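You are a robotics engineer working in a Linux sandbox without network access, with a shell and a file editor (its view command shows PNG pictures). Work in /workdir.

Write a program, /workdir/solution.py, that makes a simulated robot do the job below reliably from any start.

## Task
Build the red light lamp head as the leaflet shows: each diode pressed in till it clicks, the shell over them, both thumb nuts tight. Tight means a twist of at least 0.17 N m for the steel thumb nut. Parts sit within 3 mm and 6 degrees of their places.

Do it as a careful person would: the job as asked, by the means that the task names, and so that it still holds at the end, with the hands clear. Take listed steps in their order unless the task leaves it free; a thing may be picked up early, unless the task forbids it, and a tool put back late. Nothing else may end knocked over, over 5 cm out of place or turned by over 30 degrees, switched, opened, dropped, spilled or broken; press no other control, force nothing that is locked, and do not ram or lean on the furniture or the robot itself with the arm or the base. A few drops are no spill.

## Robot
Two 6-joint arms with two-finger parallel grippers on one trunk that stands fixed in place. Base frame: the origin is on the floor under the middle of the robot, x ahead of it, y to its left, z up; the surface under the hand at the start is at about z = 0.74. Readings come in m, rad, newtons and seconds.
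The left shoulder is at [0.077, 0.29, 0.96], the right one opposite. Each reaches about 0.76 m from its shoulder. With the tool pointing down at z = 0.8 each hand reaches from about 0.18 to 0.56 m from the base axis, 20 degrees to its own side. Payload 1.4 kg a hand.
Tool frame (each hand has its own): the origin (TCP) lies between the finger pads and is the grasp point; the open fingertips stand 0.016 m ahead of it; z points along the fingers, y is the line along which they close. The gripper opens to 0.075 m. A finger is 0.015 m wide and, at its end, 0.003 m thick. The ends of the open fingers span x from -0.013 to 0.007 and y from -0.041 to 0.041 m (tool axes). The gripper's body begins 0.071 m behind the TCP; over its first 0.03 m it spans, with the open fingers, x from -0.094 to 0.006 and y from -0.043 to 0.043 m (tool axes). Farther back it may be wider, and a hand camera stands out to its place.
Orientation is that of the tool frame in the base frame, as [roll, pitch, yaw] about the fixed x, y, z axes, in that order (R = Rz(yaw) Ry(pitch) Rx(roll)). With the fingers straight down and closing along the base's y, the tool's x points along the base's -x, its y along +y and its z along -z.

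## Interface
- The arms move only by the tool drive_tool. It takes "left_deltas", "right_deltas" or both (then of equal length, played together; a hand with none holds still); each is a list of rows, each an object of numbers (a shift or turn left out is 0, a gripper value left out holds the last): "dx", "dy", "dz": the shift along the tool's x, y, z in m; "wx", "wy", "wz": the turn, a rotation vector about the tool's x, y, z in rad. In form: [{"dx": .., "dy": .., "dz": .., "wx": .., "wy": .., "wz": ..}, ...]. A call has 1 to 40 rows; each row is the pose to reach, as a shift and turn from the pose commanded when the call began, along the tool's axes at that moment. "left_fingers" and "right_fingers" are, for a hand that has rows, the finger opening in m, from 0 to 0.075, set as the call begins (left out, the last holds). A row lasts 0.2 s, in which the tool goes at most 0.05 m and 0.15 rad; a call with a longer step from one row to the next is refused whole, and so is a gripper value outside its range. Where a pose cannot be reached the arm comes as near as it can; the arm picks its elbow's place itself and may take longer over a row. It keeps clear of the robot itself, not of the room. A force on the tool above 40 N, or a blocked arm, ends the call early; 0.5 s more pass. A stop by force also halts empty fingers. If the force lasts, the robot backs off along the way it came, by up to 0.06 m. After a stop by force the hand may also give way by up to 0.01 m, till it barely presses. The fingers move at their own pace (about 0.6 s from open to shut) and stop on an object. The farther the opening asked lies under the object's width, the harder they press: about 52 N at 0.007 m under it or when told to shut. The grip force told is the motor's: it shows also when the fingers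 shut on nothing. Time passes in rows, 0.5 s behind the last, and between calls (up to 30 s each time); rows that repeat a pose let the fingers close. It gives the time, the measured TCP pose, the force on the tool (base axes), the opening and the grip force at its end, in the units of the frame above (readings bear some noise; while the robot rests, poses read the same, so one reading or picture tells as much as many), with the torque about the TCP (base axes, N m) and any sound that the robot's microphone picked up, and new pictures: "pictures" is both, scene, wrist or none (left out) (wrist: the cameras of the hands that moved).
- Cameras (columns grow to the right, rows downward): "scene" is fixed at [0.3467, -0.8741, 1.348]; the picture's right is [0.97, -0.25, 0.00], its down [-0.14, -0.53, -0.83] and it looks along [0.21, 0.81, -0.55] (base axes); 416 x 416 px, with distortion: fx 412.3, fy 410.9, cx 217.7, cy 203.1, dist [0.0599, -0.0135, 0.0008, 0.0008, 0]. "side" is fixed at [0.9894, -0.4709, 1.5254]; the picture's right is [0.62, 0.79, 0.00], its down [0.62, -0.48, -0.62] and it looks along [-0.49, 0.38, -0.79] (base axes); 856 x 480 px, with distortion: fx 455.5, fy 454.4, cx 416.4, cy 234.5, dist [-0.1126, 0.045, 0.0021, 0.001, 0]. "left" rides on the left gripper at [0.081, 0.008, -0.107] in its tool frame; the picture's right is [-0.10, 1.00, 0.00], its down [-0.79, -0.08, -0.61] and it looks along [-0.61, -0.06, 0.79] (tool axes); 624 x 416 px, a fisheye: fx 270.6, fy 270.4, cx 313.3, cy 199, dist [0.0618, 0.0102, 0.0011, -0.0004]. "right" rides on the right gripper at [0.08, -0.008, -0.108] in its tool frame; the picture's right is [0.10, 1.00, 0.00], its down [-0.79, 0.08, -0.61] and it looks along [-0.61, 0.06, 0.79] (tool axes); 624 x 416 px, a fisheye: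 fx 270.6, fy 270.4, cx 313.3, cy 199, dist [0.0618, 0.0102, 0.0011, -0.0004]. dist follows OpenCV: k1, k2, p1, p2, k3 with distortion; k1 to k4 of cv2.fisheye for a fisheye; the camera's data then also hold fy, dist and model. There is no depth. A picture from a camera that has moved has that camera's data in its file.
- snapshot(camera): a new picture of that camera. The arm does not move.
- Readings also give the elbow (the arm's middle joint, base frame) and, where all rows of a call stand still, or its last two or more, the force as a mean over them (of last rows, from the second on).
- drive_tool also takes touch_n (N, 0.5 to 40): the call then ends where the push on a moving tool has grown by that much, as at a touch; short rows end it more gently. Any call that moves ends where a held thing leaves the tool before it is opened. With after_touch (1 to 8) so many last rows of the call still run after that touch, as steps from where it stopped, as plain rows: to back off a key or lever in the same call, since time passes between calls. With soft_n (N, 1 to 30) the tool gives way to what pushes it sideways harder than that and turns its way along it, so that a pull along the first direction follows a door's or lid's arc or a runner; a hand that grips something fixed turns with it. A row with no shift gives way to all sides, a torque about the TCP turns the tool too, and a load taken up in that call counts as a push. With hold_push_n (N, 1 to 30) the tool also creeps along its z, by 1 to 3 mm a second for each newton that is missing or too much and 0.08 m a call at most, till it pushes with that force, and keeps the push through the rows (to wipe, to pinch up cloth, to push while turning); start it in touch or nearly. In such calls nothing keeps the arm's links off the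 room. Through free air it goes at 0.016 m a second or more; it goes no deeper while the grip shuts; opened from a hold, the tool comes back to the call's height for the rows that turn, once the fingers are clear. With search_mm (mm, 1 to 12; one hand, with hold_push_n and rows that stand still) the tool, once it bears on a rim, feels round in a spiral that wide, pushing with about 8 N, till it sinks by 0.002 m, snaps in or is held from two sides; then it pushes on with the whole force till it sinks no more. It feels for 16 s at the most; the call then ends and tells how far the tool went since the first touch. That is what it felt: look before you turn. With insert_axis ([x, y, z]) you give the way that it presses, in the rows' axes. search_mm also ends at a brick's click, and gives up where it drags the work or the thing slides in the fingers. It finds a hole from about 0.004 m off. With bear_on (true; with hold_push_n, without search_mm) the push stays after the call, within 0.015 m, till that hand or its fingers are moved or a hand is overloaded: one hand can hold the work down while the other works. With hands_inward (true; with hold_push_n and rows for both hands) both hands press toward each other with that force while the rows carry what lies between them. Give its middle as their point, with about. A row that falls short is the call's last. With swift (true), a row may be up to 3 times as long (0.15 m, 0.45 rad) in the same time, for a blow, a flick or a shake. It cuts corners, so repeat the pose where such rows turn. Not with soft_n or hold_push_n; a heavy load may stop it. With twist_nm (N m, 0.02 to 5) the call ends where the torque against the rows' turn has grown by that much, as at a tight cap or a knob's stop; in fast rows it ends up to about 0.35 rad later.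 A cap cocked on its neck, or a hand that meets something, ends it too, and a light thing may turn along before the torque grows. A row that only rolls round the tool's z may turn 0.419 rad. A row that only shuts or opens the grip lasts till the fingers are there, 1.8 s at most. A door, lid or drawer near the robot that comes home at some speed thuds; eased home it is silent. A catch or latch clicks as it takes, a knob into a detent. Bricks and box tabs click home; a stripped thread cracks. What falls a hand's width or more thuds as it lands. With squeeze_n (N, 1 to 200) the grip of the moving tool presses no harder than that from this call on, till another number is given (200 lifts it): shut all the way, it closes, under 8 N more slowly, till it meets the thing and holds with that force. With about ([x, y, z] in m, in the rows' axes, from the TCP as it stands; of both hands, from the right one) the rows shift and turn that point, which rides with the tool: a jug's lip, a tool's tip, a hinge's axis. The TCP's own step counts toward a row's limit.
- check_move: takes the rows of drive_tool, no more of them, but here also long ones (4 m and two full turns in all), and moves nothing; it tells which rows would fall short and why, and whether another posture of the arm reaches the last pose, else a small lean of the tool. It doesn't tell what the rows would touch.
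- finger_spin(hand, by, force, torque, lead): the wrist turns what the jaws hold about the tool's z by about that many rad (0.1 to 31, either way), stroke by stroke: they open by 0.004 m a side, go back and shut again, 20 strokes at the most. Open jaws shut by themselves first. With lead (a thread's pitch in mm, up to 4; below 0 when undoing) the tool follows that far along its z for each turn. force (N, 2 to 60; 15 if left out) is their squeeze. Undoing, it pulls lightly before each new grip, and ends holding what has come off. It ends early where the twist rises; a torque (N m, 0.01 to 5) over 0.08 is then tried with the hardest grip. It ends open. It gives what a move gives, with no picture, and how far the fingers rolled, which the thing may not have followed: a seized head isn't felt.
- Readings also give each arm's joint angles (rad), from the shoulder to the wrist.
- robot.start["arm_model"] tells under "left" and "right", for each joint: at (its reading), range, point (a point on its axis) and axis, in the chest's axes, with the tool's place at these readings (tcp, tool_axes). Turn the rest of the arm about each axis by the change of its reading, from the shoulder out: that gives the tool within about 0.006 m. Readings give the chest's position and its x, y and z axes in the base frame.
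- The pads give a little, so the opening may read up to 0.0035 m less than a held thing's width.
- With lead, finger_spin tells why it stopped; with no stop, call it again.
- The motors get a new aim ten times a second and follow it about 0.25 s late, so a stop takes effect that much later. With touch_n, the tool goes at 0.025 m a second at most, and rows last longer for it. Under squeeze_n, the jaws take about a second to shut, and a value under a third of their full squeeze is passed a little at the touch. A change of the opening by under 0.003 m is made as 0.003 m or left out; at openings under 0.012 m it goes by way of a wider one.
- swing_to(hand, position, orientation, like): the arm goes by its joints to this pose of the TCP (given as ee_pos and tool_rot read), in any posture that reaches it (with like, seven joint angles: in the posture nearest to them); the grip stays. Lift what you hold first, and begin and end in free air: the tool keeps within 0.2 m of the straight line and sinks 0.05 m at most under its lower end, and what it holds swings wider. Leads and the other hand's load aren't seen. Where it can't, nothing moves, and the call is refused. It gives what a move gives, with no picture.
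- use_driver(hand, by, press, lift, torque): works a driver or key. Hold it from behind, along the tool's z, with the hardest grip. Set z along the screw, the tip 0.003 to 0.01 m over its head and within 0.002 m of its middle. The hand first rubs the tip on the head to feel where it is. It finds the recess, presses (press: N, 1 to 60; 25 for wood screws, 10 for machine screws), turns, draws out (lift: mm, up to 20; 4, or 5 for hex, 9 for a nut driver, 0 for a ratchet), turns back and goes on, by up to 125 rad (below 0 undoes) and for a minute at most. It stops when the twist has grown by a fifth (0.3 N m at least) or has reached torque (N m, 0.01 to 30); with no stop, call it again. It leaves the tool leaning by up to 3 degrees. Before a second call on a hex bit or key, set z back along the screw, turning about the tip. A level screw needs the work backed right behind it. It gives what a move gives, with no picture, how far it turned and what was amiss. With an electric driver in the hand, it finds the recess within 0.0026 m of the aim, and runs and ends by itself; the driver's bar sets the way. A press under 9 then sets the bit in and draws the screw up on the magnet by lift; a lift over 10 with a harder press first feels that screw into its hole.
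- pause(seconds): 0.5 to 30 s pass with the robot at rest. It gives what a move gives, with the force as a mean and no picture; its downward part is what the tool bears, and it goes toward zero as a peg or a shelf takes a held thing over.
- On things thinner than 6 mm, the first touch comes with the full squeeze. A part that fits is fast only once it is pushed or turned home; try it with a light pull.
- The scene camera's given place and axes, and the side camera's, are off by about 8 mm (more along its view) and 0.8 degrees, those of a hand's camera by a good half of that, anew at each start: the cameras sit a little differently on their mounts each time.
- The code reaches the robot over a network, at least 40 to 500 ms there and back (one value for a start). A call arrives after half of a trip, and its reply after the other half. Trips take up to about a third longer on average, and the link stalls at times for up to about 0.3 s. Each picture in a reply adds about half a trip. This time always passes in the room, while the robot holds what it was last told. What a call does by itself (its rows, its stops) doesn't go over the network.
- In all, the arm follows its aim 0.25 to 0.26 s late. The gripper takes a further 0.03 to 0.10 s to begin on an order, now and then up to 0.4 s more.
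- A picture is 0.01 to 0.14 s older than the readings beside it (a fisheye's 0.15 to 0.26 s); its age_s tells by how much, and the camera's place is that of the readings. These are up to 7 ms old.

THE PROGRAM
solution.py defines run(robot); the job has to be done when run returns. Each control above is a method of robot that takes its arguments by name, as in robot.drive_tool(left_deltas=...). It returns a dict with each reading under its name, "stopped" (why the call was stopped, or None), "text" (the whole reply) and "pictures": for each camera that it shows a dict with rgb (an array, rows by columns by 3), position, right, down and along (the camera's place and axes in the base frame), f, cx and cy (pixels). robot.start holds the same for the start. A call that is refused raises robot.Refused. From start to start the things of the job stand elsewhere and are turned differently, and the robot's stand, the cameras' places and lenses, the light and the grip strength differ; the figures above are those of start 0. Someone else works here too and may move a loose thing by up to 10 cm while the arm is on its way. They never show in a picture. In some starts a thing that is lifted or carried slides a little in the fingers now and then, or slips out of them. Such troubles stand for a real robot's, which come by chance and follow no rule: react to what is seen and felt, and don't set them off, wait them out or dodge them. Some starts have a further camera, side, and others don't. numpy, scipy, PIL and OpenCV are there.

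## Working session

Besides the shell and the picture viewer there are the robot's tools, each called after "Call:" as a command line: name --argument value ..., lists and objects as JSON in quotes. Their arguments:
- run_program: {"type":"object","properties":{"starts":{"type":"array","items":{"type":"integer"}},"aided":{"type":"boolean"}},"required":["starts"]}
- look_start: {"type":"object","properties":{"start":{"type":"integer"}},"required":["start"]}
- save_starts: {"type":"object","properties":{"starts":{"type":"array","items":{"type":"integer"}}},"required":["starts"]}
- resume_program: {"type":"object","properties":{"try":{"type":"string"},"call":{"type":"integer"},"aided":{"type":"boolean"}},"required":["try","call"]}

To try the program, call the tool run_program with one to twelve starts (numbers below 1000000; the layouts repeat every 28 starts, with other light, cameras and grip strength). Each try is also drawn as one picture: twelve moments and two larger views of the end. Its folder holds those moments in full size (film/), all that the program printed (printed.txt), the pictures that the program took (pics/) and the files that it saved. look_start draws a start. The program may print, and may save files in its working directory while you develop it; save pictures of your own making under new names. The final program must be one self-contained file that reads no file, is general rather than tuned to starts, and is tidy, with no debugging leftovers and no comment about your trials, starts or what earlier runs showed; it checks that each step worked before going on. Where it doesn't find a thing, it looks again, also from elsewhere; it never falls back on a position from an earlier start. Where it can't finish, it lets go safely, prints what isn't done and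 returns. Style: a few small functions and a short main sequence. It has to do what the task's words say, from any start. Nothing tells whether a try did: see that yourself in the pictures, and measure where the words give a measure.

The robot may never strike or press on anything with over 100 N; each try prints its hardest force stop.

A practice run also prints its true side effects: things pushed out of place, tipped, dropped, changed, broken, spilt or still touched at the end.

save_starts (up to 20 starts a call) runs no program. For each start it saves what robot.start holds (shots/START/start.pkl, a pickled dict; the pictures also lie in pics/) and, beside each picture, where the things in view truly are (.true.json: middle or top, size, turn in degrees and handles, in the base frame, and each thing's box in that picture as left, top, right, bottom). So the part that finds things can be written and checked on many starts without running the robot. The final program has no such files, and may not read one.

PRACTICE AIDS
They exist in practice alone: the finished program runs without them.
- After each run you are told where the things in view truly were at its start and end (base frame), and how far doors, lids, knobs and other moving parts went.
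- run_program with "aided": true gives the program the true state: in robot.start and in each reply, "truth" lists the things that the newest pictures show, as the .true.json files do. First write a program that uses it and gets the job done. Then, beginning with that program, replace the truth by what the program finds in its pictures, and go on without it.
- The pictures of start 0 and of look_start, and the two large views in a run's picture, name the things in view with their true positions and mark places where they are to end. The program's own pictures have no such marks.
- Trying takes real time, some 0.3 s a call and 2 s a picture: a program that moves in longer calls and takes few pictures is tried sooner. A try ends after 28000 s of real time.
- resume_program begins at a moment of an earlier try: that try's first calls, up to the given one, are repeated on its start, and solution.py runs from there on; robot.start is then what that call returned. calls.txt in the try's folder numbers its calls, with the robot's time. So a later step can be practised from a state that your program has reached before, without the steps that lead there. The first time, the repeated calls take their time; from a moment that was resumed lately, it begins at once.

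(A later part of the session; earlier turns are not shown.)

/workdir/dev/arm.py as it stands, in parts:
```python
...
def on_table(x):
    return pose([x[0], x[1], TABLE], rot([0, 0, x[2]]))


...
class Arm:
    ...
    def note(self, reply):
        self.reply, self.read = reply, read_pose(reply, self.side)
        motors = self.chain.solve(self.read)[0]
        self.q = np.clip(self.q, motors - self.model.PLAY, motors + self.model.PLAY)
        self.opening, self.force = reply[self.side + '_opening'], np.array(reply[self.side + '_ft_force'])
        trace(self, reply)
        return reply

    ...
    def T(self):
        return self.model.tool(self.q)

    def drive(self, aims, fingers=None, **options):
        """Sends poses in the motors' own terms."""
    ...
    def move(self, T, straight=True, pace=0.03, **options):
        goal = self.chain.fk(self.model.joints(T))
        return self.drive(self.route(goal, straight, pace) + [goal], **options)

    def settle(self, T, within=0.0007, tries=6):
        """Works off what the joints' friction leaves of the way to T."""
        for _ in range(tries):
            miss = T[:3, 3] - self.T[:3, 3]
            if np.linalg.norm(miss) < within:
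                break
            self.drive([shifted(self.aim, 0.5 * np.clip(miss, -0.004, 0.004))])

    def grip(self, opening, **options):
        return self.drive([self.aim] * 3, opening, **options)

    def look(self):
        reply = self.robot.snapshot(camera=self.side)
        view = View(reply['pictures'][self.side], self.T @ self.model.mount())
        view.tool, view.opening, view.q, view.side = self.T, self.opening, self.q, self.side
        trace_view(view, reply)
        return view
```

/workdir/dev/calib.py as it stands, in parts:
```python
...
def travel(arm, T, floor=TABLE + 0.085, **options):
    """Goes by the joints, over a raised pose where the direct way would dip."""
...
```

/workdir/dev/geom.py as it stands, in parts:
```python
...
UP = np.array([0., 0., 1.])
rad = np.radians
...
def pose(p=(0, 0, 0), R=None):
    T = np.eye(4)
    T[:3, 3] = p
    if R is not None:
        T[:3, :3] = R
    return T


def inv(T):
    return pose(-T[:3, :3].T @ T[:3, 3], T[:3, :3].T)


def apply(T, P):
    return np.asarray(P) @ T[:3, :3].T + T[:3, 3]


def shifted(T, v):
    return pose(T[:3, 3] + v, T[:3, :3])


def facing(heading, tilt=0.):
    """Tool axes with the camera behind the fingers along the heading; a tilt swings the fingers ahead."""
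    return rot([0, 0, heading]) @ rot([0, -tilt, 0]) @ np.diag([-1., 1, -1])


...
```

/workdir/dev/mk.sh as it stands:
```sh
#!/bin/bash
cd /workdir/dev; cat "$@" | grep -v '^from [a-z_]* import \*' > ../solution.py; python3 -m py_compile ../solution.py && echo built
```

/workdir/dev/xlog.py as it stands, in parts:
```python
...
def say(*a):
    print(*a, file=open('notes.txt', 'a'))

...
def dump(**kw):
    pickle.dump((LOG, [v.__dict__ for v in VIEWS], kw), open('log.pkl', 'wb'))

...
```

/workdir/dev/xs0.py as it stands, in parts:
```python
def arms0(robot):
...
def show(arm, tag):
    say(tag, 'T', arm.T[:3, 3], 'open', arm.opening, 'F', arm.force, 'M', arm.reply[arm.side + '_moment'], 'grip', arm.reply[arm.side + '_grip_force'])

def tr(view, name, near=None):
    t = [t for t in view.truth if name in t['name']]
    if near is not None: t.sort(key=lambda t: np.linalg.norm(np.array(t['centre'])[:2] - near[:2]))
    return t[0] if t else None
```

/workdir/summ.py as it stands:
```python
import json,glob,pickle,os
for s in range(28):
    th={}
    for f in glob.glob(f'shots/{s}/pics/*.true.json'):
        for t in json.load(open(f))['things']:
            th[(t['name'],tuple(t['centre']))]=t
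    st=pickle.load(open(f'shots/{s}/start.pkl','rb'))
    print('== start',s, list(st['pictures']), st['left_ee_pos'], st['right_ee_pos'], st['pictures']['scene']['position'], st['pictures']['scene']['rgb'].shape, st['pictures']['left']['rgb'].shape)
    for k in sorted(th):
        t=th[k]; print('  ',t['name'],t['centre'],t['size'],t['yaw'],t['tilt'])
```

```bash
cd /workdir/dev; cat sinkv.py arm.py
```

```text
from cam import *

TABLE = 0.74
BOARD_TOP, BOARD_THICK, BOARD_HALF = 0.028, 0.008, np.array([0.095, 0.028])
SOCKETS = np.array([[(i - 1.5) * 0.033, (j - 0.5) * 0.027, BOARD_TOP] for i in range(4) for j in range(2)])


def twist(x):
    return pose(x[:3], rot(x[3:6]))


def untwist(T):
    return np.r_[T[:3, 3], rotvec(T[:3, :3])]


def top_view(view, frame, z, half, step):
    """The picture redrawn as a map of the plane at height z of a frame."""
    x, y = (np.arange(-round(h / step), round(h / step) + 1) * step for h in half)
    X, Y = np.meshgrid(x, y)
    P = apply(frame, np.stack([X, Y, np.full_like(X, z)], -1))
    return view.sample(view.pixels(P)), P


def ring_score(image, step):
    x = np.arange(-round(0.011 / step), round(0.011 / step) + 1) * step
    r = np.hypot(*np.meshgrid(x, x))
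    band = lambda mid: np.exp(-((r - mid) / 0.001) ** 2) / np.exp(-((r - mid) / 0.001) ** 2).sum()
    return cv2.filter2D(image[..., 0] - image[..., 2], -1, band(0.007) - 0.6 * band(0.0098) - 0.4 * band(0.0043))


def greenness(rgb):
    return (rgb[..., 1] - rgb[..., 0]) / (rgb[..., 1] + rgb[..., 0] + 20)


def match_sink(view, S):
    """Slides and turns the board's pattern over the picture; gives the best place near S."""
    step, best = 0.001, (-np.inf, S)
    image, _ = top_view(view, S, BOARD_TOP, (0.135, 0.075), step)
    seen = image.sum(-1) > 0
    green = np.where(seen, np.clip((greenness(image) + 0.06) * 12, -1, 1), 0).astype(np.float32)
    rings = np.clip(cv2.dilate(ring_score(image, step), np.ones((3, 3))) / 40, 0, 1).astype(np.float32)
    X, Y = np.meshgrid(np.arange(-105, 106) * step, np.arange(-45, 46) * step)
    for turn in rad(np.arange(-8, 9, 2)):
        R = rot([0, 0, turn])
        u, v = X * R[0, 0] + Y * R[1, 0], X * R[0, 1] + Y * R[1, 1]
        board = ((abs(u) < BOARD_HALF[0]) & (abs(v) < BOARD_HALF[1])).astype(np.float32)
        score = cv2.matchTemplate(green, board / board.sum(), cv2.TM_CCORR)
        for x, y, _ in np.round(SOCKETS @ R.T / step).astype(int):
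            score += rings[45 + y:106 + y, 105 + x:166 + x] / 12
        y, x = np.unravel_index(score.argmax(), score.shape)
        if score[y, x] > best[0]:
            best = score[y, x], S @ pose([(x - 30) * step, (y - 30) * step, 0], R)
    return best[1]


def peak(values):
    """Index of the largest value along the last axis, refined between samples."""
    k = np.clip(values.argmax(-1), 1, values.shape[-1] - 2)
    a, b, c = (np.take_along_axis(values, (k + d)[..., None], -1)[..., 0] for d in (-1, 0, 1))
    return k + np.clip(0.5 * (a - c) / np.minimum(a - 2 * b + c, -1e-9), -1, 1), b


def sink_marks(view, S, empty, span):
    """Model points of rings and board edges, the pixels where they show, and the pixel directions they fix."""
    step = 0.0005
    image, P = top_view(view, S, BOARD_TOP, (0.07, 0.035), step)
    score, n = ring_score(image, step), round(span / step)
    marks = []
    for c in SOCKETS[empty]:
        x0, y0 = np.round((c[:2] + [0.07, 0.035]) / step).astype(int)
        patch = score[y0 - n:y0 + n + 1, x0 - n:x0 + n + 1]
        y, x = np.unravel_index(patch.argmax(), patch.shape)
        if not (0 < x < 2 * n and 0 < y < 2 * n):
            continue
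        at = np.array([(x0 - n + peak(patch[y])[0]) * step - 0.07, (y0 - n + peak(patch[:, x])[0]) * step - 0.035, BOARD_TOP])
        a = np.linspace(0, 2 * np.pi, 24, endpoint=False)
        around = np.stack([np.cos(a), np.sin(a), 0 * a], -1)
        rgb = view.sample(view.pixels(apply(S, at + np.array([0.007, 0.0098])[:, None, None] * around)))
        gold = rgb[..., 0] - rgb[..., 2]
        lead = gold[0] - gold[1]
        if np.median(lead) > 15 and lead.min() > 0.35 * np.median(lead):
            marks += [(c, view.pixels(apply(S, at)), d, 0.15) for d in np.eye(2)]
    eye, offsets = apply(inv(S), view.T[:3, 3]), np.arange(-span - 0.002, span + 0.00201, 0.00025)
    for axis, sign in ((0, 1), (0, -1), (1, 1), (1, -1)):
        out, along = sign * np.eye(3)[axis], np.eye(3)[1 - axis]
        beyond = sign * eye[axis] - BOARD_HALF[axis]
        if abs(beyond) < 0.01:
            continue
        base = out * BOARD_HALF[axis] + UP * (BOARD_TOP - BOARD_THICK * (beyond > 0))
        points = base + np.linspace(-0.92, 0.92, (8, 24)[axis])[:, None] * along * BOARD_HALF[1 - axis]
        uv, tangent = view.pixels(apply(S, points)), view.pixels(apply(S, points + along * 0.001))
        normal = unit(tangent - uv) @ [[0, 1], [-1, 0]]
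        normal *= np.sign(np.sum(normal * (view.pixels(apply(S, points + out * 0.001)) - uv), -1))[:, None]
        scale = view.f[0] / np.linalg.norm(points - eye, axis=1)
        lines = uv[:, None] + (scale[:, None] * offsets)[..., None] * normal[:, None]
        rgb = view.sample(lines)
        slope = cv2.GaussianBlur(rgb[..., 0], (0, 1), 1.5)
        slope = slope[:, 2:] - slope[:, :-2]
        k, _ = peak(slope[:, 6:-6])
        for i, at in enumerate(k + 7):
            inner, outer = rgb[i, int(at) - 6], rgb[i, min(int(at) + 7, len(offsets) - 1)]
            if greenness(inner) > -0.03 and greenness(inner) - greenness(outer) > 0.1 and outer[0] - inner[0] > 20 and inner.sum() > 20:
                marks.append((points[i], uv[i] + normal[i] * scale[i] * (offsets[0] + at * 0.00025), normal[i], 0.6))
    return [np.array(m) for m in zip(*marks)]


def track_sink(view, S, empty=slice(None), slack=(0.01, 0.03)):
    """The sink's pose as this picture shows it, with the weight (root information) of that finding, or None."""
    prior = np.repeat(1 / np.array(slack), 3)
    S = match_sink(view, S)
    x = np.zeros(6)
    for span in (0.004, 0.002, 0.0015):
        marks = sink_marks(view, S @ twist(x), empty, span)
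        if not marks or len(marks[0]) < 12:
            return None
        P, uv, normal, sigma = marks
        miss = lambda x: np.r_[np.sum((view.pixels(apply(S @ twist(x), P)) - uv) * normal, -1) / sigma, x * prior]
        x, left, J = gauss_newton(miss, x, 5, soft=2)
    good = abs(left[:-6]) < 3
    if good.sum() < 12 or good.mean() < 0.7:
        return None
    J = J[:-6]
    return S @ twist(x), np.linalg.cholesky(J.T @ J + 1e-3 * np.eye(6)).T
from sinkv import *

TIP_Z, TIP_X = 0.016, (-0.0047, 0.0065)
OPEN = 0.075


def read_pose(reply, side):
    return pose(reply[side + '_ee_pos'], Rotation.from_euler('xyz', reply[side + '_tool_rot']).as_matrix())


def finger_outline(opening):
    """Points on the outline of the fingertips as their own camera sees it, with the outline's direction and side."""
    corners = np.array([[6.5, 7, -8], [6.5, 2.7, 16], [6.5, 0, 16], [-4.7, 0, 16], [-22.9, 0.3, -4]]) / 1000 + [0, opening / 2, 0]
    rows = [((a + t * (b - a)) * [1, s, 1], unit(b - a) * [1, s, 1], s) for s in (-1, 1)
            for a, b, n in zip(corners, corners[1:], (8, 2, 5, 6)) for t in np.linspace(0.2, 0.8, n)]
    return [np.array(column) for column in zip(*rows)]


def find_fingers(views, mount, opening):
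    """Points of the fingers' outline, the pixels where they show, and the outline's normals there."""
    view, grey = views[0], np.percentile([v.rgb.mean(-1) for v in views], 70, axis=0).astype(np.float32)
    P, along, side = finger_outline(opening)

    def outline(shift):
        Q = apply(inv(mount @ pose(shift)), P)
        uv = view.lens(Q)
        return uv, unit(view.lens(Q + 1e-4 * along @ mount[:3, :3]) - uv) @ [[0, 1], [-1, 0]] * side[:, None]

    slides, best = np.stack(np.meshgrid(np.arange(-26, 27), np.arange(-26, 27)), -1).reshape(-1, 1, 2), (-np.inf, None)
    for depth in np.arange(-0.015, 0.0151, 0.003):
        uv, normal = outline([0, 0, depth])
        score = (view.sample(uv + slides + 1.5 * normal, grey) - view.sample(uv + slides - 1.2 * normal, grey)).sum(1)
        best = max(best, (score.max(), [*(-slides[score.argmax(), 0] * 0.148 / view.f), depth]))
    shift, offsets = best[1], np.arange(-3, 3.1, 0.25)
    for _ in range(3):
        uv, normal = outline(shift)
        lines = cv2.GaussianBlur(view.sample(uv[:, None] + offsets[:, None] * normal[:, None], grey), (0, 1), 2)
        found = uv + normal * (offsets[0] + 0.25 * (peak(lines[:, 2:] - lines[:, :-2])[0] + 1))[:, None]
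        shift = gauss_newton(lambda x: np.sum((outline(x)[0] - found) * normal, 1), shift, 3, soft=0.4)[0]
    return P, found, normal


class ArmModel:
    """Where the fingers and the camera truly are for given joint readings.

    Its unknowns x: the joints' zeros (6), the camera's seat (6), the joints' give (4), the shoulder's place and lean (5).
    """
    MASSES = np.array([1.47, 0.98, 0.47, 0.4, 0.7])
    GUESS = np.r_[np.zeros(12), 0.0006, 0.0016, 0.007, 0.012, np.zeros(5)]
    SPREAD = np.r_[[0.03] * 6, [0.004] * 3, [0.006] * 3, 0.0003, 0.0004, 0.0015, 0.003, 0.012, 0.004, 0.005, 0.006, 0.012]
    PLAY = np.array([0.0016, 0.0004, 0, 0, 0.0004, 0])

    def __init__(self, start, side):
        self.chain, self.x, self.lens = Chain(start, side), self.GUESS.copy(), View(start['pictures'][side])
        self.nominal_mount = inv(read_pose(start, side)) @ self.lens.T
        self.fingers, self.sightings = None, []

    def load(self, q):
        """The torque of the arm's weight at joints 2 to 5."""
        P, A, T = self.chain.frames(q)
        centres = np.r_[(P[1:4] + P[2:5]) / 2, P[4:5], apply(T, [[-0.035, 0, -0.09]])]
        return np.array([9.81 * self.MASSES[j - 1:] @ (centres[j - 1:] - P[j]) @ np.cross(A[j], UP) for j in range(1, 5)])

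    def bend(self, load, x):
        return x[:6] + np.r_[0, x[12:16] * load, 0]

    def shoulder(self, x):
        return pose(self.chain.base) @ twist(np.r_[x[16:21], 0]) @ pose(-self.chain.base)

    def tool(self, q):
        return self.shoulder(self.x) @ self.chain.fk(q + self.bend(self.load(q), self.x))

    def mount(self, x=None):
        return self.nominal_mount @ twist((self.x if x is None else x)[6:12])

    def joints(self, T):
        """The joint readings at which the tool truly is at T."""
        q = self.chain.solve(inv(self.shoulder(self.x)) @ T)[0]
        return q - self.bend(self.load(q - self.x[:6]), self.x)

    def room(self, T):
        """How far poses (..., 4, 4) stay from the joints' limits; negative where they are out of reach."""
        q, stretch = self.chain.solve(inv(self.shoulder(self.x)) @ T)
        q = q - self.x[:6]
        return np.minimum(stretch - self.x[2], np.minimum(q - self.chain.range[:, 0], self.chain.range[:, 1] - q).min(-1))

    def note_sink(self, q, seen, weight, place):
        """Keeps the sink's pose in the camera's frame, as seen at joint readings q, for the calibration."""
        axes = self.chain.frames(q)
        camera = axes[2] @ self.nominal_mount @ seen
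        play = np.vstack([camera[:3, :3].T @ np.cross(axes[1], camera[:3, 3] - axes[0]).T, camera[:3, :3].T @ axes[1].T])
        spread = np.linalg.inv(weight.T @ weight) * 3 + play @ play.T * 0.0007 ** 2 + np.diag([0.0002] * 3 + [0.001] * 3) ** 2
        self.sightings.append((q, self.load(q), inv(seen), np.linalg.inv(np.linalg.cholesky(spread)), place))

    def misses(self, x, places):
        mount, back = self.mount(x), inv(self.shoulder(x))
        rows = [W @ untwist(unseen @ inv(self.chain.fk(q + self.bend(load, x)) @ mount) @ back @ places[k]) for q, load, unseen, W, k in self.sightings]
        if self.fingers:
            P, uv, normal = self.fingers
            rows.append(np.sum((self.lens.lens(apply(inv(mount), P)) - uv) * normal, 1) / 0.4)
        return np.concatenate(rows + [(x - self.GUESS) / self.SPREAD])


def on_table(x):
    return pose([x[0], x[1], TABLE], rot([0, 0, x[2]]))


def table_place(T):
    return np.array([T[0, 3], T[1, 3], np.arctan2(T[1, 0], T[0, 0])])


def calibrate(models, places):
    """Fits the arms' errors and the places where the sink stood to all sightings of it."""
    n = len(ArmModel.GUESS)
    first = np.ravel([table_place(S) for S in places])

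    def misses(x):
        now = [on_table(p) for p in x[n * len(models):].reshape(-1, 3)]
        return np.concatenate([m.misses(x[n * k:n * k + n], now) for k, m in enumerate(models)] + [x[n * len(models):] - first])

    x, left, _ = gauss_newton(misses, np.concatenate([m.x for m in models] + [first]), 3, soft=3)
    for k, m in enumerate(models):
        m.x = x[n * k:n * k + n]
    return [on_table(p) for p in x[n * len(models):].reshape(-1, 3)]


class Arm:
    """One arm, moved and read in true poses."""

    def __init__(self, robot, side):
        self.robot, self.side, self.model = robot, side, ArmModel(robot.start, side)
        self.chain = self.model.chain
        self.q = self.chain.solve(read_pose(robot.start, side))[0]
        self.note(robot.start)
        self.aim = self.read

    def note(self, reply):
        self.reply, self.read = reply, read_pose(reply, self.side)
        motors = self.chain.solve(self.read)[0]
        self.q = np.clip(self.q, motors - self.model.PLAY, motors + self.model.PLAY)
        self.opening, self.force = reply[self.side + '_opening'], np.array(reply[self.side + '_ft_force'])
        trace(self, reply)
        return reply

    @property
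    def T(self):
        return self.model.tool(self.q)

    def drive(self, aims, fingers=None, **options):
        """Sends poses in the motors' own terms."""
        for k in range(0, len(aims), 40):
            rows = [dict(zip(('dx', 'dy', 'dz', 'wx', 'wy', 'wz'), untwist(inv(self.aim) @ T).tolist())) for T in aims[k:k + 40]]
            options[self.side + '_deltas'] = rows
            if fingers is not None:
                options[self.side + '_fingers'] = float(np.clip(fingers, 0, OPEN))
            self.aim = aims[k:k + 40][-1]
            reply = self.note(self.robot.drive_tool(**options))
            if reply['stopped'] or 'hold_push_n' in options or 'soft_n' in options:
                self.aim = self.read
                break
        return reply

    def route(self, goal, straight, pace):
        """Aims from the present one to a goal, by a straight line or by the joints."""
        q0, q1, step = self.chain.solve(self.aim)[0], self.chain.solve(goal)[0], untwist(inv(self.aim) @ goal)
        at = (lambda s: self.aim @ twist(step * s)) if straight else (lambda s: self.chain.fk(q0 + (q1 - q0) * s))
        probes = [at(s) for s in np.linspace(0, 1, 9)]
        steps = np.array([untwist(inv(a) @ b) for a, b in zip(probes, probes[1:])])
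        n = int(8 * max(np.linalg.norm(steps[:, :3], axis=1).max() / pace, np.linalg.norm(steps[:, 3:], axis=1).max() / 0.125)) + 1
        return [at(k / n) for k in range(1, n)] + [goal]

    def move(self, T, straight=True, pace=0.03, **options):
        goal = self.chain.fk(self.model.joints(T))
        return self.drive(self.route(goal, straight, pace) + [goal], **options)

    def settle(self, T, within=0.0007, tries=6):
        """Works off what the joints' friction leaves of the way to T."""
        for _ in range(tries):
            miss = T[:3, 3] - self.T[:3, 3]
            if np.linalg.norm(miss) < within:
                break
            self.drive([shifted(self.aim, 0.5 * np.clip(miss, -0.004, 0.004))])

    def grip(self, opening, **options):
        return self.drive([self.aim] * 3, opening, **options)

    def look(self):
        reply = self.robot.snapshot(camera=self.side)
        view = View(reply['pictures'][self.side], self.T @ self.model.mount())
        view.tool, view.opening, view.q, view.side = self.T, self.opening, self.q, self.side
        trace_view(view, reply)
        return view
```

```bash
cd /workdir/dev; cat calib.py xlog.py xs0.py ld.py mont.py x11.py
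```

```text
from arm import *


def park(arm):
    arm.move(pose([0.2, 0.42 * arm.chain.sign, 0.95], facing(0)), straight=False, pace=0.04)


def calibration_poses(arm, S, count):
    """Poses as unlike as may be from which the hand's camera sees the sink, well above the table."""
    rng, found = np.random.default_rng(0), []
    turns = Rotation.from_euler('zyx', rng.uniform(-1, 1, (6000, 3)) * [0.01, 0.9, 0.25]).as_matrix()
    T = np.tile(np.eye(4), (6000, 1, 1))
    T[:, :3, :3] = Rotation.from_rotvec(rng.uniform(-2.6, 2.6, (6000, 1)) * UP).as_matrix() @ turns @ Chain.FLIP
    T[:, :3, 3] = S[:3, 3] + rng.uniform([-0.22, -0.16, 0.095], [0.06, 0.16, 0.17], (6000, 3))
    for P in T[arm.model.room(T) > 0.1]:
        hand = apply(P, [[0.1, 0, -0.11], [-0.1, 0, -0.07], [0, 0, 0]])
        seen = apply(inv(P @ arm.model.nominal_mount), apply(S, SOCKETS))
        uv = arm.model.lens.lens(seen)
        if hand[:, 2].min() > TABLE + 0.09 and hand[:, 0].max() < 0.6 and np.linalg.norm(seen, axis=1).max() < 0.32 \
                and (abs(uv - [312, 95]) < [170, 70]).all() and unit(P[:3, 3] - S[:3, 3] + P[:3, :3] @ [0.08, 0, -0.11])[2] > 0.45:
            found.append(arm.chain.solve(P)[0])
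    found, chosen = np.array(found), [arm.q]
    for _ in range(count):
        chosen.append(found[np.linalg.norm((found[:, None] - chosen) * [2, 2, 1.5, 1, 1, 0.6], axis=2).min(1).argmax()])
    return [arm.chain.fk(q) for q in sorted(chosen[1:], key=lambda q: q[5])]


def travel(arm, T, floor=TABLE + 0.085, **options):
    """Goes by the joints, over a raised pose where the direct way would dip."""
    q0, q1 = arm.q, arm.model.joints(T)
    for lift in (0, 0.15, 0.3, 0.5):
        way = [q0 + (q1 - q0) * s - np.array([0, lift, 0, 0, 0, 0]) * np.sin(np.pi * s) for s in np.linspace(0, 1, 13)]
        lows = [apply(arm.chain.fk(q), [[0.1, 0, -0.11], [-0.1, 0, -0.07], [0, 0, 0.016]])[:, 2].min() for q in way]
        if min(lows) >= min(floor, lows[0], lows[-1]) - 0.002:
            break
    aim, aims = arm.aim, []
    for q in way[3::3]:
        aims += arm.route(arm.chain.fk(q), False, 0.04)
        arm.aim = aims[-1]
    arm.aim = aim
    return arm.drive(aims + aims[-1:], **options)


def calibrate_arms(arms, S):
    views = []
    for arm, other in (arms, arms[::-1]):
        park(other)
        own = []
        for T in calibration_poses(arm, S, 8):
            travel(arm, T)
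            view = arm.look()
            own.append(view)
            found = track_sink(view, S)
            if found:
                arm.model.note_sink(arm.q, inv(view.T) @ found[0], found[1], 0)
        arm.model.fingers = find_fingers(own, arm.model.nominal_mount, arm.opening)
        views += [(arm, v) for v in own]
    S, = calibrate([arm.model for arm in arms], [S])
    for arm, view in views:
        view.tool = arm.model.tool(view.q)
        view.T = view.tool @ arm.model.mount()
    return S, [v for _, v in views]
import pickle, time
np.set_printoptions(precision=4, suppress=True, linewidth=200)
LOG = []
TAG = ['']

def say(*a):
    print(*a, file=open('notes.txt', 'a'))

def trace(arm, r):
    d = dict(r); d.update(side=arm.side, tag=TAG[0], aim=getattr(arm, 'aim', None), x=arm.model.x.copy(), T=arm.T)
    LOG.append(d)
    extra = [l for l in r['text'].split('\n') if not l.startswith(('left', 'right', 'chest', 'clock', 'taken'))]
    if r['stopped'] or extra: say('   [%d t=%.1f]' % (len(LOG), r['clock']), [l.replace('; the commanded pose is now the measured one', '') for l in extra])

VIEWS = []
TRUTH = {}

def trace_view(view, r):
    view.truth, view.tag, view.n = r.get('truth'), TAG[0], len(VIEWS)
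    VIEWS.append(view)

def dump(**kw):
    pickle.dump((LOG, [v.__dict__ for v in VIEWS], kw), open('log.pkl', 'wb'))

def truth(r, name):
    return [t for t in r['truth'] if name in t['name']]
def arms0(robot):
    import pickle
    st = pickle.load(open('/workdir/shots/0/start.pkl', 'rb'))
    out = []
    for side in ('left', 'right'):
        a = Arm.__new__(Arm)
        a.robot, a.side, a.model = robot, side, ArmModel(st, side)
        a.model.x = pickle.load(open('/workdir/dev/x0.pkl', 'rb'))[side]; a.chain = a.model.chain; a.q = a.chain.solve(read_pose(robot.start, side))[0]
        a.note(robot.start); a.aim = a.read
        out.append(a)
    return out

def show(arm, tag):
    say(tag, 'T', arm.T[:3, 3], 'open', arm.opening, 'F', arm.force, 'M', arm.reply[arm.side + '_moment'], 'grip', arm.reply[arm.side + '_grip_force'])

def tr(view, name, near=None):
    t = [t for t in view.truth if name in t['name']]
    if near is not None: t.sort(key=lambda t: np.linalg.norm(np.array(t['centre'])[:2] - near[:2]))
    return t[0] if t else None
import pickle,sys
from arm import *
np.set_printoptions(precision=2, suppress=True, linewidth=200)
def load(run):
    LOG,V,kw=pickle.load(open('../runs/%s/log.pkl'%run,'rb'))
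    views=[]
    for d in V:
        v=View.__new__(View); v.__dict__.update(d); views.append(v)
    return LOG,views,kw
import sys,cv2,numpy as np
# mont.py out cols scale crop(x0,y0,x1,y1|all) files...
out,cols,sc,crop=sys.argv[1],int(sys.argv[2]),float(sys.argv[3]),sys.argv[4]
ims=[]
for f in sys.argv[5:]:
    im=cv2.imread(f)
    if crop!='all':
        x0,y0,x1,y1=map(int,crop.split(',')); im=im[y0:y1,x0:x1]
    im=cv2.resize(im,None,fx=sc,fy=sc,interpolation=cv2.INTER_CUBIC if sc>1 else cv2.INTER_AREA)
    cv2.putText(im,f.split('/')[-1][:-4],(3,14),0,0.45,(255,255,0),1)
    ims.append(im)
H=max(i.shape[0] for i in ims);W=max(i.shape[1] for i in ims)
ims=[cv2.copyMakeBorder(i,0,H-i.shape[0],0,W-i.shape[1],0) for i in ims]
while len(ims)%cols: ims.append(ims[0]*0)
cv2.imwrite(out,np.vstack([np.hstack(ims[i:i+cols]) for i in range(0,len(ims),cols)]))
def run(robot):
    L, R = arms0(robot)
    np.set_printoptions(precision=1)
    park(L)
    c = np.array([0.55, -0.342, 0.751])
    Rg = facing(0, rad(10))
    G = pose(c + UP * 0.0125 - [0.004, 0, 0], Rg)
    travel(R, shifted(G, [-0.06, 0, 0.07])); R.aim = R.read; R.look()
    R.move(shifted(G, [-0.06, 0, 0.025])); R.look()
    R.move(shifted(G, [0, 0, 0.025])); R.settle(shifted(G, [0, 0, 0.025])); R.look()
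    R.move(G, pace=0.005); R.settle(G); R.grip(0, squeeze_n=25); show(R, 'grip'); R.look()
    R.move(shifted(G, UP * 0.07), pace=0.015); v = R.look(); t = tr(v, 'lamp shell'); say(t, apply(inv(R.T), np.array(t['centre'])) * 1e3, R.force)
    S = on_table([0.338, -0.057, rad(41)])
    hand = inv(G) @ pose(c)
    P = S @ pose([0, 0, 0.035]) @ inv(hand)
    travel(R, shifted(P, UP * 0.06)); R.look()
    def rep(tag):
        v = R.look(); t = tr(v, 'lamp shell'); s = tr(v, 'sink')
        say(tag, 'T-P', S[:3, :3].T @ (R.T[:3, 3] - P[:3, 3]) * 1e3, 'F', S[:3, :3].T @ R.force, 'true', S[:3, :3].T @ (np.array(t['centre']) - S[:3, 3]) * 1e3, t['yaw'], t['tilt'], s and (s['centre'], s['yaw']))
        return np.array(t['centre'])
    R.move(shifted(P, UP * 0.022), pace=0.01); R.settle(shifted(P, UP * 0.022)); c = rep('hover')
    P = shifted(P, (S[:3, 3] - c + R.T[:3, 3] - P[:3, 3]) * [1, 1, 0])
    R.settle(shifted(P, UP * 0.02), 0.0005); rep('hover')
    R.drive([R.aim] * 5, hold_push_n=8, search_mm=4, insert_axis=(R.T[:3, :3].T @ -UP).tolist()); rep('search')
    R.grip(0.07); rep('open')
    R.move(shifted(R.T, UP * 0.05), pace=0.01); R.aim = R.read; rep('up')
    dump()
```

```bash
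cd /workdir; python3 summ.py 2>/dev/null | head -40; cat shots/0/pics/*side*.true.json | head -80; tail -5 runs/018_start0/calls.txt; cat runs/018_start0/notes.txt; ls runs
```

```text
== start 0 ['scene', 'right', 'left', 'side'] [0.3128, 0.1172, 0.9669] [0.3025, -0.1419, 0.9667] [ 0.3467 -0.8741  1.348 ] (416, 416, 3) (416, 624, 3)
   black diode [0.451, 0.103, 0.752] [0.016, 0.016, 0.025] -85.0 90
   black diode [0.468, -0.004, 0.756] [0.016, 0.016, 0.025] -147.0 91
   black diode [0.539, -0.003, 0.756] [0.016, 0.016, 0.025] 38.0 35
   black diode [0.614, 0.027, 0.759] [0.016, 0.016, 0.025] -90.0 0
   diode tray [0.545, 0.05, 0.746] [0.13, 0.22, 0.013] -90.0 0
   lamp heat sink [0.477, -0.133, 0.767] [0.19, 0.056, 0.054] 15.0 0
   lamp shell [0.55, -0.342, 0.751] [0.19, 0.056, 0.014] 0.0 0
   red diode [0.416, 0.026, 0.748] [0.016, 0.016, 0.025] -159.0 90
   red diode [0.46, 0.14, 0.748] [0.016, 0.016, 0.025] 74.0 90
   red diode [0.571, 0.13, 0.748] [0.016, 0.016, 0.025] -66.0 90
   red diode [0.614, 0.073, 0.759] [0.016, 0.016, 0.025] -90.0 0
   shell tray [0.55, -0.37, 0.746] [0.17, 0.23, 0.012] -90.0 0
   steel thumb nut [0.485, -0.262, 0.747] [0.025, 0.024, 0.014] -152.0 0
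   steel thumb nut [0.587, -0.412, 0.751] [0.025, 0.024, 0.014] 17.0 0
== start 1 ['scene', 'right', 'left', 'side'] [0.316, 0.1098, 0.967] [0.3083, -0.1248, 0.9888] [ 0.1202 -0.9261  1.7121] (416, 416, 3) (416, 624, 3)
   black diode [0.509, 0.105, 0.755] [0.016, 0.016, 0.025] -121.0 38
   black diode [0.526, -0.004, 0.752] [0.016, 0.016, 0.025] -88.0 90
   black diode [0.569, 0.103, 0.756] [0.016, 0.016, 0.025] -39.0 35
   black diode [0.614, 0.027, 0.759] [0.016, 0.016, 0.025] -90.0 0
   diode tray [0.545, 0.05, 0.746] [0.13, 0.22, 0.013] -90.0 0
   lamp heat sink [0.516, -0.133, 0.767] [0.19, 0.056, 0.054] -31.0 0
   lamp shell [0.547, -0.343, 0.751] [0.19, 0.056, 0.014] 1.0 0
   red diode [0.448, 0.102, 0.755] [0.016, 0.016, 0.025] 128.0 89
   red diode [0.473, -0.003, 0.756] [0.016, 0.016, 0.025] 177.0 34
   red diode [0.569, -0.002, 0.756] [0.016, 0.016, 0.025] -95.0 28
   red diode [0.614, 0.073, 0.759] [0.016, 0.016, 0.025] -90.0 0
   shell tray [0.548, -0.371, 0.746] [0.17, 0.23, 0.012] -89.0 0
   steel thumb nut [0.508, -0.417, 0.751] [0.025, 0.024, 0.014] -89.0 0
   steel thumb nut [0.588, -0.416, 0.751] [0.025, 0.024, 0.014] -89.0 0
== start 2 ['scene', 'right', 'left', 'side'] [0.2938, 0.1585, 1.0144] [0.3234, -0.087, 0.9667] [ 0.8169 -0.478   1.4663] (416, 416, 3) (416, 624, 3)
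   black diode [0.395, 0.14, 0.756] [0.016, 0.016, 0.025] -48.0 28
   black diode [0.396, 0.19, 0.756] [0.016, 0.016, 0.025] -83.0 25
   black diode [0.44, 0.097, 0.752] [0.016, 0.016, 0.025] -92.0 90
   black diode [0.564, 0.127, 0.759] [0.016, 0.016, 0.025] -90.0 0
   diode tray [0.495, 0.15, 0.746] [0.13, 0.22, 0.013] -90.0 0
   lamp heat sink [0.468, -0.046, 0.767] [0.19, 0.056, 0.054] 172.0 0
   lamp shell [0.5, -0.242, 0.751] [0.19, 0.056, 0.014] 0.0 0
   red diode [0.498, 0.203, 0.756] [0.016, 0.016, 0.025] -118.0 35
   red diode [0.501, 0.097, 0.756] [0.016, 0.016, 0.025] -147.0 31
{"time_s": 0.0, "things": [{"name": "lamp heat sink", "centre": [0.477, -0.133, 0.767], "size": [0.19, 0.056, 0.054], "yaw": 15.0, "tilt": 0, "foot_top_z": [0.74, 0.794], "box": [355, 204, 439, 267]}, {"name": "lamp shell", "centre": [0.55, -0.342, 0.751], "size": [0.19, 0.056, 0.014], "yaw": 0.0, "tilt": 0, "foot_top_z": [0.744, 0.758], "box": [295, 269, 371, 356]}, {"name": "red diode", "centre": [0.416, 0.026, 0.748], "size": [0.016, 0.016, 0.025], "yaw": -159.0, "tilt": 90, "foot_top_z": [0.739, 0.757], "box": [431, 183, 438, 192]}, {"name": "black diode", "centre": [0.539, -0.003, 0.756], "size": [0.016, 0.016, 0.025], "yaw": 38.0, "tilt": 35, "foot_top_z": [0.739, 0.772], "box": [455, 217, 464, 228]}, {"name": "black diode", "centre": [0.451, 0.103, 0.752], "size": [0.016, 0.016, 0.025], "yaw": -85.0, "tilt": 90, "foot_top_z": [0.742, 0.762], "box": [464, 177, 474, 185]}, {"name": "red diode", "centre": [0.46, 0.14, 0.748], "size": [0.016, 0.016, 0.025], "yaw": 74.0, "tilt": 90, "foot_top_z": [0.74, 0.756], "box": [477, 174, 488, 182]}, {"name": "red diode", "centre": [0.571, 0.13, 0.748], "size": [0.016, 0.016, 0.025], "yaw": -66.0, "tilt": 90, "foot_top_z": [0.74, 0.756], "box":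 [507, 202, 516, 212]}, {"name": "black diode", "centre": [0.468, -0.004, 0.756], "size": [0.016, 0.016, 0.025], "yaw": -147.0, "tilt": 91, "foot_top_z": [0.748, 0.764], "box": [434, 199, 443, 209]}, {"name": "black diode", "centre": [0.614, 0.027, 0.759], "size": [0.016, 0.016, 0.025], "yaw": -90.0, "tilt": 0, "foot_top_z": [0.746, 0.771], "box": [489, 231, 497, 241]}, {"name": "red diode", "centre": [0.614, 0.073, 0.759], "size": [0.016, 0.016, 0.025], "yaw": -90.0, "tilt": 0, "foot_top_z": [0.746, 0.771], "box": [504, 221, 512, 231]}, {"name": "steel thumb nut", "centre": [0.587, -0.412, 0.751], "size": [0.025, 0.024, 0.014], "yaw": 17.0, "tilt": 0, "foot_top_z": [0.744, 0.758], "box": [302, 337, 317, 351]}, {"name": "steel thumb nut", "centre": [0.485, -0.262, 0.747], "size": [0.025, 0.024, 0.014], "yaw": -152.0, "tilt": 0, "foot_top_z": [0.74, 0.754], "box": [342, 263, 354, 274]}, {"name": "diode tray", "centre": [0.545, 0.05, 0.746], "size": [0.13, 0.22, 0.013], "yaw": -90.0, "tilt": 0, "foot_top_z": [0.74, 0.753], "box": [429, 177, 531, 261]}, {"name": "shell tray", "centre": [0.55, -0.37, 0.746], "size": [0.17, 0.23, 0.012], "yaw": -90.0, "tilt": 0, "foot_top_z": [0.74, 0.752], "box": [255, 260, 388, 390]}]}183 286.4 s snapshot
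184 288.8 s drive_tool
185 289.0 s snapshot
186 291.2 s drive_tool
187 291.4 s snapshot
grip T [ 0.5 -0.3  0.8] open 0.0557 F [-0.8  0.2  1.7] M [-0.01, 0.03, 0.04] grip 26.1
{'name': 'lamp shell', 'centre': [0.548, -0.341, 0.819], 'size': [0.19, 0.056, 0.014], 'yaw': 0.0, 'tilt': 0, 'foot_top_z': [0.812, 0.827]} [-1.6  0.6 13.2] [ 0.6 -0.1 -0.2]
hover T-P [ 0.3  0.1 22.4] F [-0.5 -1.5 -0.1] true [-0.7 -0.8 57. ] 41.0 0 ([0.338, -0.057, 0.767], 41.0)
hover T-P [-0.6  0.1 18.7] F [ 1.  -0.4 -1. ] true [-0.7 -0.8 54. ] 41.0 0 ([0.338, -0.057, 0.767], 41.0)
   [32 t=286.1] ['the right tool went since the first touch: [-0.0002, 0.0006, 0.0002]']
search T-P [ 0.1  0.3 -1.7] F [ 0.8 -1.9  9.2] true [ 0.7  0.8 35. ] 40.0 1 ([0.338, -0.057, 0.767], 41.0)
open T-P [ 0.6  0.2 -0.9] F [ 0.1  0.2 -0.4] true [ 0.7  0.8 34. ] 40.0 0 ([0.338, -0.057, 0.767], 41.0)
up T-P [ 0.9  0.8 45.4] F [-0.2 -0.5 -0.1] true [ 0.7  0.8 34. ] 40.0 0 ([0.338, -0.057, 0.767], 41.0)
003_start10
004_start0
005_start19
005_start2
005_start3
005_start7
006_start2
007_start0
007_start1
007_start16
008_start0
008_start1
009_start0
010_start0
011_start0
012_start0
013_start0
014_start0
015_start0
016_start0
017_start0
018_start0
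```

```bash
cd /workdir/dev; cat > x12.py <<'EOF'
def run(robot):
    L, R = arms0(robot)
    np.set_printoptions(precision=1)
    c = np.array([0.485, -0.262, 0.747])
    G = pose(c + UP * 0.013, facing(rad(20)))
    R.move(shifted(R.T, UP * 0.04))
    travel(R, shifted(G, [-0.03, 0, 0.06]), fingers=0.045); R.aim = R.read; R.look()
    R.move(shifted(G, [0, 0, 0.025])); R.settle(shifted(G, [0, 0, 0.025])); R.look()
    R.move(G, pace=0.005); R.settle(G); R.grip(0, squeeze_n=25); show(R, 'grip'); R.look()
    R.move(shifted(G, UP * 0.07), pace=0.015); v = R.look(); t = tr(v, 'nut', R.T[:3, 3]); say(t, apply(inv(R.T), np.array(t['centre'])) * 1e3, R.force)
    S = on_table([0.338, -0.057, rad(41)])
    stud = apply(S, [-0.078, 0, 0.054])
    P = pose(stud + UP * 0.02, facing(rad(41)))
    travel(R, shifted(P, UP * 0.04)); R.look()
    def rep(tag):
        v = R.look(); t = tr(v, 'nut', R.T[:3, 3]); s = tr(v, 'sink')
        say(tag, 'T-P', (R.T[:3, 3] - P[:3, 3]) * 1e3, 'F', R.force, 'M', R.reply['right_moment'], 'open', R.opening, 'true', (np.array(t['centre']) - stud) * 1e3, t['yaw'], t['tilt'], s and (s['centre'], s['yaw']))
        return np.array(t['centre'])
    R.move(shifted(P, UP * 0.005), pace=0.01); R.settle(shifted(P, UP * 0.005)); c = rep('hover')
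    P = shifted(P, (stud - c + R.T[:3, 3] - P[:3, 3]) * [1, 1, 0])
    R.settle(shifted(P, UP * 0.004), 0.0005); rep('hover')
    R.drive([R.aim] * 5, hold_push_n=6, search_mm=3); rep('search'); say(R.reply['text'])
    r = R.note(robot.finger_spin(hand='right', by=12, lead=0.8, torque=0.25)); say(r['text']); rep('spin')
    dump()
EOF
./mk.sh geom.py cam.py sinkv.py arm.py calib.py xlog.py xs0.py x12.py
```

```text
built
```

Call:
resume_program --try "018_start0" --call 187 --aided true

```text
start 0: the program ran to its end; ended at 404 s after 43 calls; force stops 0; side effects: none; picture: runs/019_start0/film.png
truly, at the start (base frame, m): lamp heat sink middle [0.477, -0.133, 0.767], turned 15.0 degrees; lamp shell middle [0.55, -0.342, 0.751], turned 0.0 degrees; red diode middle [0.416, 0.026, 0.748], turned -159.0 degrees; black diode middle [0.539, -0.003, 0.756], turned 38.0 degrees; black diode middle [0.451, 0.103, 0.752], turned -85.0 degrees; red diode middle [0.46, 0.14, 0.748], turned 74.0 degrees; red diode middle [0.571, 0.13, 0.748], turned -66.0 degrees; black diode middle [0.468, -0.004, 0.756], turned -147.0 degrees; black diode middle [0.614, 0.027, 0.759], turned -90.0 degrees; red diode middle [0.614, 0.073, 0.759], turned -90.0 degrees; steel thumb nut middle [0.587, -0.412, 0.751], turned 17.0 degrees; steel thumb nut middle [0.485, -0.262, 0.747], turned -152.0 degrees; diode tray middle [0.545, 0.05, 0.746], turned -90.0 degrees; shell tray middle [0.55, -0.37, 0.746], turned -90.0 degrees
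truly, at the end (base frame, m): lamp heat sink middle [0.335, -0.055, 0.767], turned 39.0 degrees; lamp shell middle [0.336, -0.054, 0.774], turned 38.0 degrees; red diode middle [0.416, 0.026, 0.748], turned -159.0 degrees; black diode middle [0.539, -0.003, 0.756], turned 38.0 degrees; black diode middle [0.451, 0.103, 0.752], turned -85.0 degrees; red diode middle [0.314, -0.055, 0.774], turned 129.0 degrees; red diode middle [0.571, 0.13, 0.748], turned -66.0 degrees; black diode middle [0.468, -0.004, 0.756], turned -147.0 degrees; black diode middle [0.614, 0.027, 0.759], turned -90.0 degrees; red diode middle [0.614, 0.073, 0.759], turned -90.0 degrees; steel thumb nut middle [0.587, -0.412, 0.751], turned 17.0 degrees; steel thumb nut middle [0.274, -0.103, 0.791], turned -104.0 degrees; diode tray middle [0.545, 0.05, 0.746], turned -90.0 degrees; shell tray middle [0.55, -0.37, 0.746], turned -90.0 degrees
```

```bash
cd /workdir; cat runs/019_start0/notes.txt; tail -8 runs/019_start0/calls.txt; ls runs/019_start0/pics | tail -20; python3 dev/mont.py v/m.png 3 0.8 all $(ls runs/019_start0/pics/*.png | tail -9)
```

```text
grip T [ 0.5 -0.3  0.8] open 0.0231 F [ 0.2 -0.7 20.9] M [-0.29, -0.03, 0.01] grip 24.3
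{'name': 'steel thumb nut', 'centre': [0.485, -0.261, 0.807], 'size': [0.025, 0.024, 0.014], 'yaw': -160.0, 'tilt': 4, 'foot_top_z': [0.799, 0.815]} [-0.2 -1.  21.9] [ 0.6  0.1 -0.3]
hover T-P [-0.8  2.2  5.1] F [ 0.9  4.5 14.1] M [0.01, 0.0, -0.03] open 0.0231 true [-1.1  3.2  7. ] -139.0 0 ([0.338, -0.057, 0.767], 41.0)
hover T-P [-0.7  0.7  4. ] F [-0.8  4.  13.2] M [0.07, 0.07, 0.0] open 0.0231 true [-1.1  1.2  7. ] -140.0 3 ([0.338, -0.057, 0.767], 41.0)
   [35 t=350.0] ['the right tool went since the first touch: [-0.0001, 0.0, -0.0021]']
search T-P [ 2.1 -2.8 -5.9] F [-0.7  4.4  9.3] M [-0.09, -0.01, -0.04] open 0.0231 true [ 1.9 -2.8 -1. ] -140.0 0 ([0.338, -0.059, 0.767], 42.0)
clock: 350.0
left_ee_pos: [0.1992, 0.4216, 0.9537]
left_tool_rot: [3.114, 0.024, 3.133]
left_ft_force: [0.3, 0.2, 0.5]
left_mean force: [-0.03, 0.0, 0.0]
left_moment: [-0.02, 0.02, 0.0]
left_opening: 0.0306
left_grip_force: 0.1
left_joint angles: [-0.578, -0.23, 0.0, 2.129, 1.208, 1.58, -0.586]
left_elbow: [0.0259, 0.278, 1.2169]
right_ee_pos: [0.2814, -0.1098, 0.8058]
right_tool_rot: [3.107, 0.021, -2.44]
right_ft_force: [-0.7, 4.4, 9.3]
right_mean force: [-1.76, 3.03, 6.32]
right_moment: [-0.09, -0.01, -0.04]
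right_opening: 0.0231
right_grip_force: 25.2
right_joint angles: [0.691, 0.431, 0.0, 2.032, 0.66, 1.536, -0.009]
right_elbow: [0.16, -0.2171, 1.2]
right joints allow a turn about the tool's z of: [2.094, -2.094]
the right tool went since the first touch: [-0.0001, 0.0, -0.0021]
chest position: [-0.0002, 0.0002, 0.9601]
chest axes: [[1.0, 0.0, 0.0001], [0.0, 1.0, -0.0001], [-0.0001, 0.0001, 1.0]]
   [36 t=404.0] ['fingers rolled: 12.008', 'strokes: 6']
clock: 404.0
left_ee_pos: [0.1992, 0.4216, 0.9537]
left_tool_rot: [3.114, 0.024, 3.133]
left_ft_force: [0.5, -0.3, 0.0]
left_mean force: [-0.03, -0.2, -0.08]
left_moment: [0.0, -0.01, 0.03]
left_opening: 0.0306
left_grip_force: 0.1
left_joint angles: [-0.578, -0.23, 0.0, 2.129, 1.208, 1.58, -0.586]
left_elbow: [0.0259, 0.278, 1.2169]
right_ee_pos: [0.2743, -0.0995, 0.8022]
right_tool_rot: [-3.124, 0.005, -1.826]
right_ft_force: [-0.1, -0.4, -0.2]
right_mean force: [0.03, 0.48, -0.55]
right_moment: [0.01, -0.03, -0.01]
right_opening: 0.0365
right_grip_force: 0.0
right_joint angles: [0.829, 0.435, 0.0, 2.049, 0.646, 1.583, -0.487]
right_elbow: [0.148, -0.203, 1.2]
chest position: [-0.0001, 0.0001, 0.9601]
chest axes: [[1.0, 0.0, 0.0], [0.0, 1.0, 0.0], [0.0, 0.0, 1.0]]
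fingers rolled: 12.008
strokes: 6
spin T-P [ -4.3   6.3 -10.1] F [-0.1 -0.4 -0.2] M [0.01, -0.03, -0.01] open 0.0365 true [-5.1  5.2 -3. ] -104.0 0 ([0.335, -0.055, 0.767], 39.0)
223 329.9 s drive_tool
224 330.8 s drive_tool
225 331.8 s drive_tool
226 332.0 s snapshot
227 350.0 s drive_tool
228 350.2 s snapshot
229 404.0 s finger_spin
230 404.2 s snapshot
224_right.json
224_right.png
227_right.json
227_right.png
236_right.json
236_right.png
245_right.json
245_right.png
247_right.json
247_right.png
250_right.json
250_right.png
258_right.json
258_right.png
265_right.json
265_right.png
268_right.json
268_right.png
271_right.json
271_right.png
```

View /workdir/v/m.png

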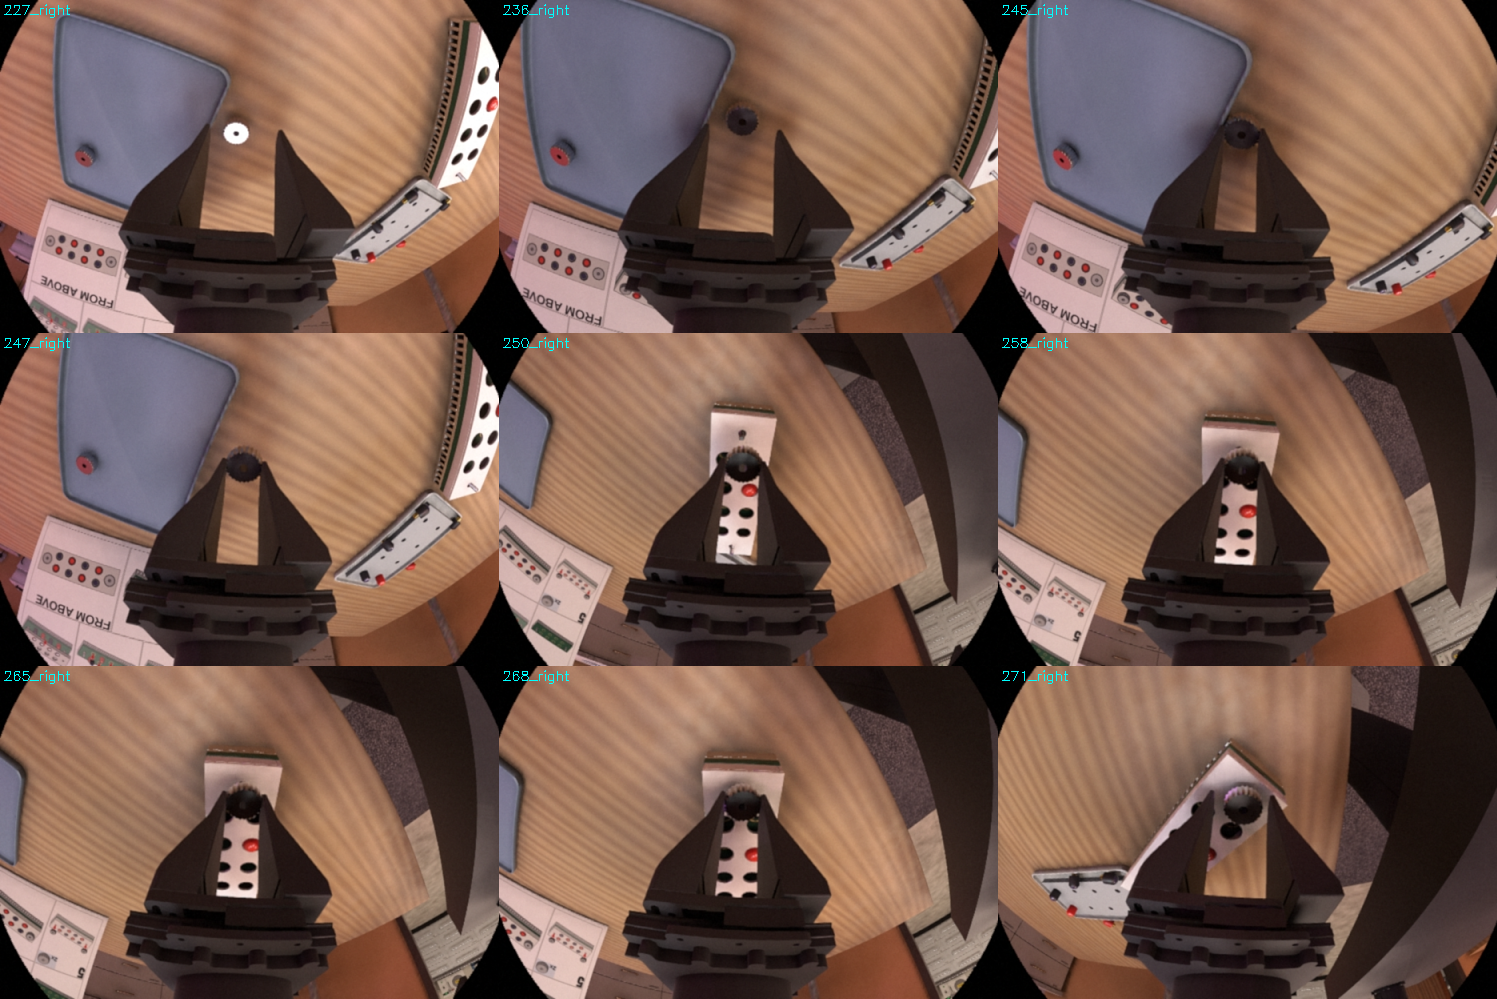

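```bash
cd /workdir/dev; cat > x13.py <<'EOF'
def run(robot):
    L, R = arms0(robot)
    np.set_printoptions(precision=1)
    def rep(tag):
        v = R.look(); t = tr(v, 'nut', R.T[:3, 3]); s = tr(v, 'sink')
        say(tag, 'T', R.T[:3, 3] * 1e3, 'F', R.force, 'M', R.reply['right_moment'], 'open', R.opening, 'true', t, s and (s['centre'], s['yaw']))
    for k in range(4):
        r = R.note(robot.finger_spin(hand='right', by=20, lead=0.8, torque=0.25)); rep('spin')
        if 'twist' in r['text'] or r['stopped']: say(r['text'], {k: v for k, v in r.items() if not k.startswith(('left', 'right', 'text', 'truth', 'pict'))})
    dump()
EOF
./mk.sh geom.py cam.py sinkv.py arm.py calib.py xlog.py xs0.py x13.py
```

```text
built
```

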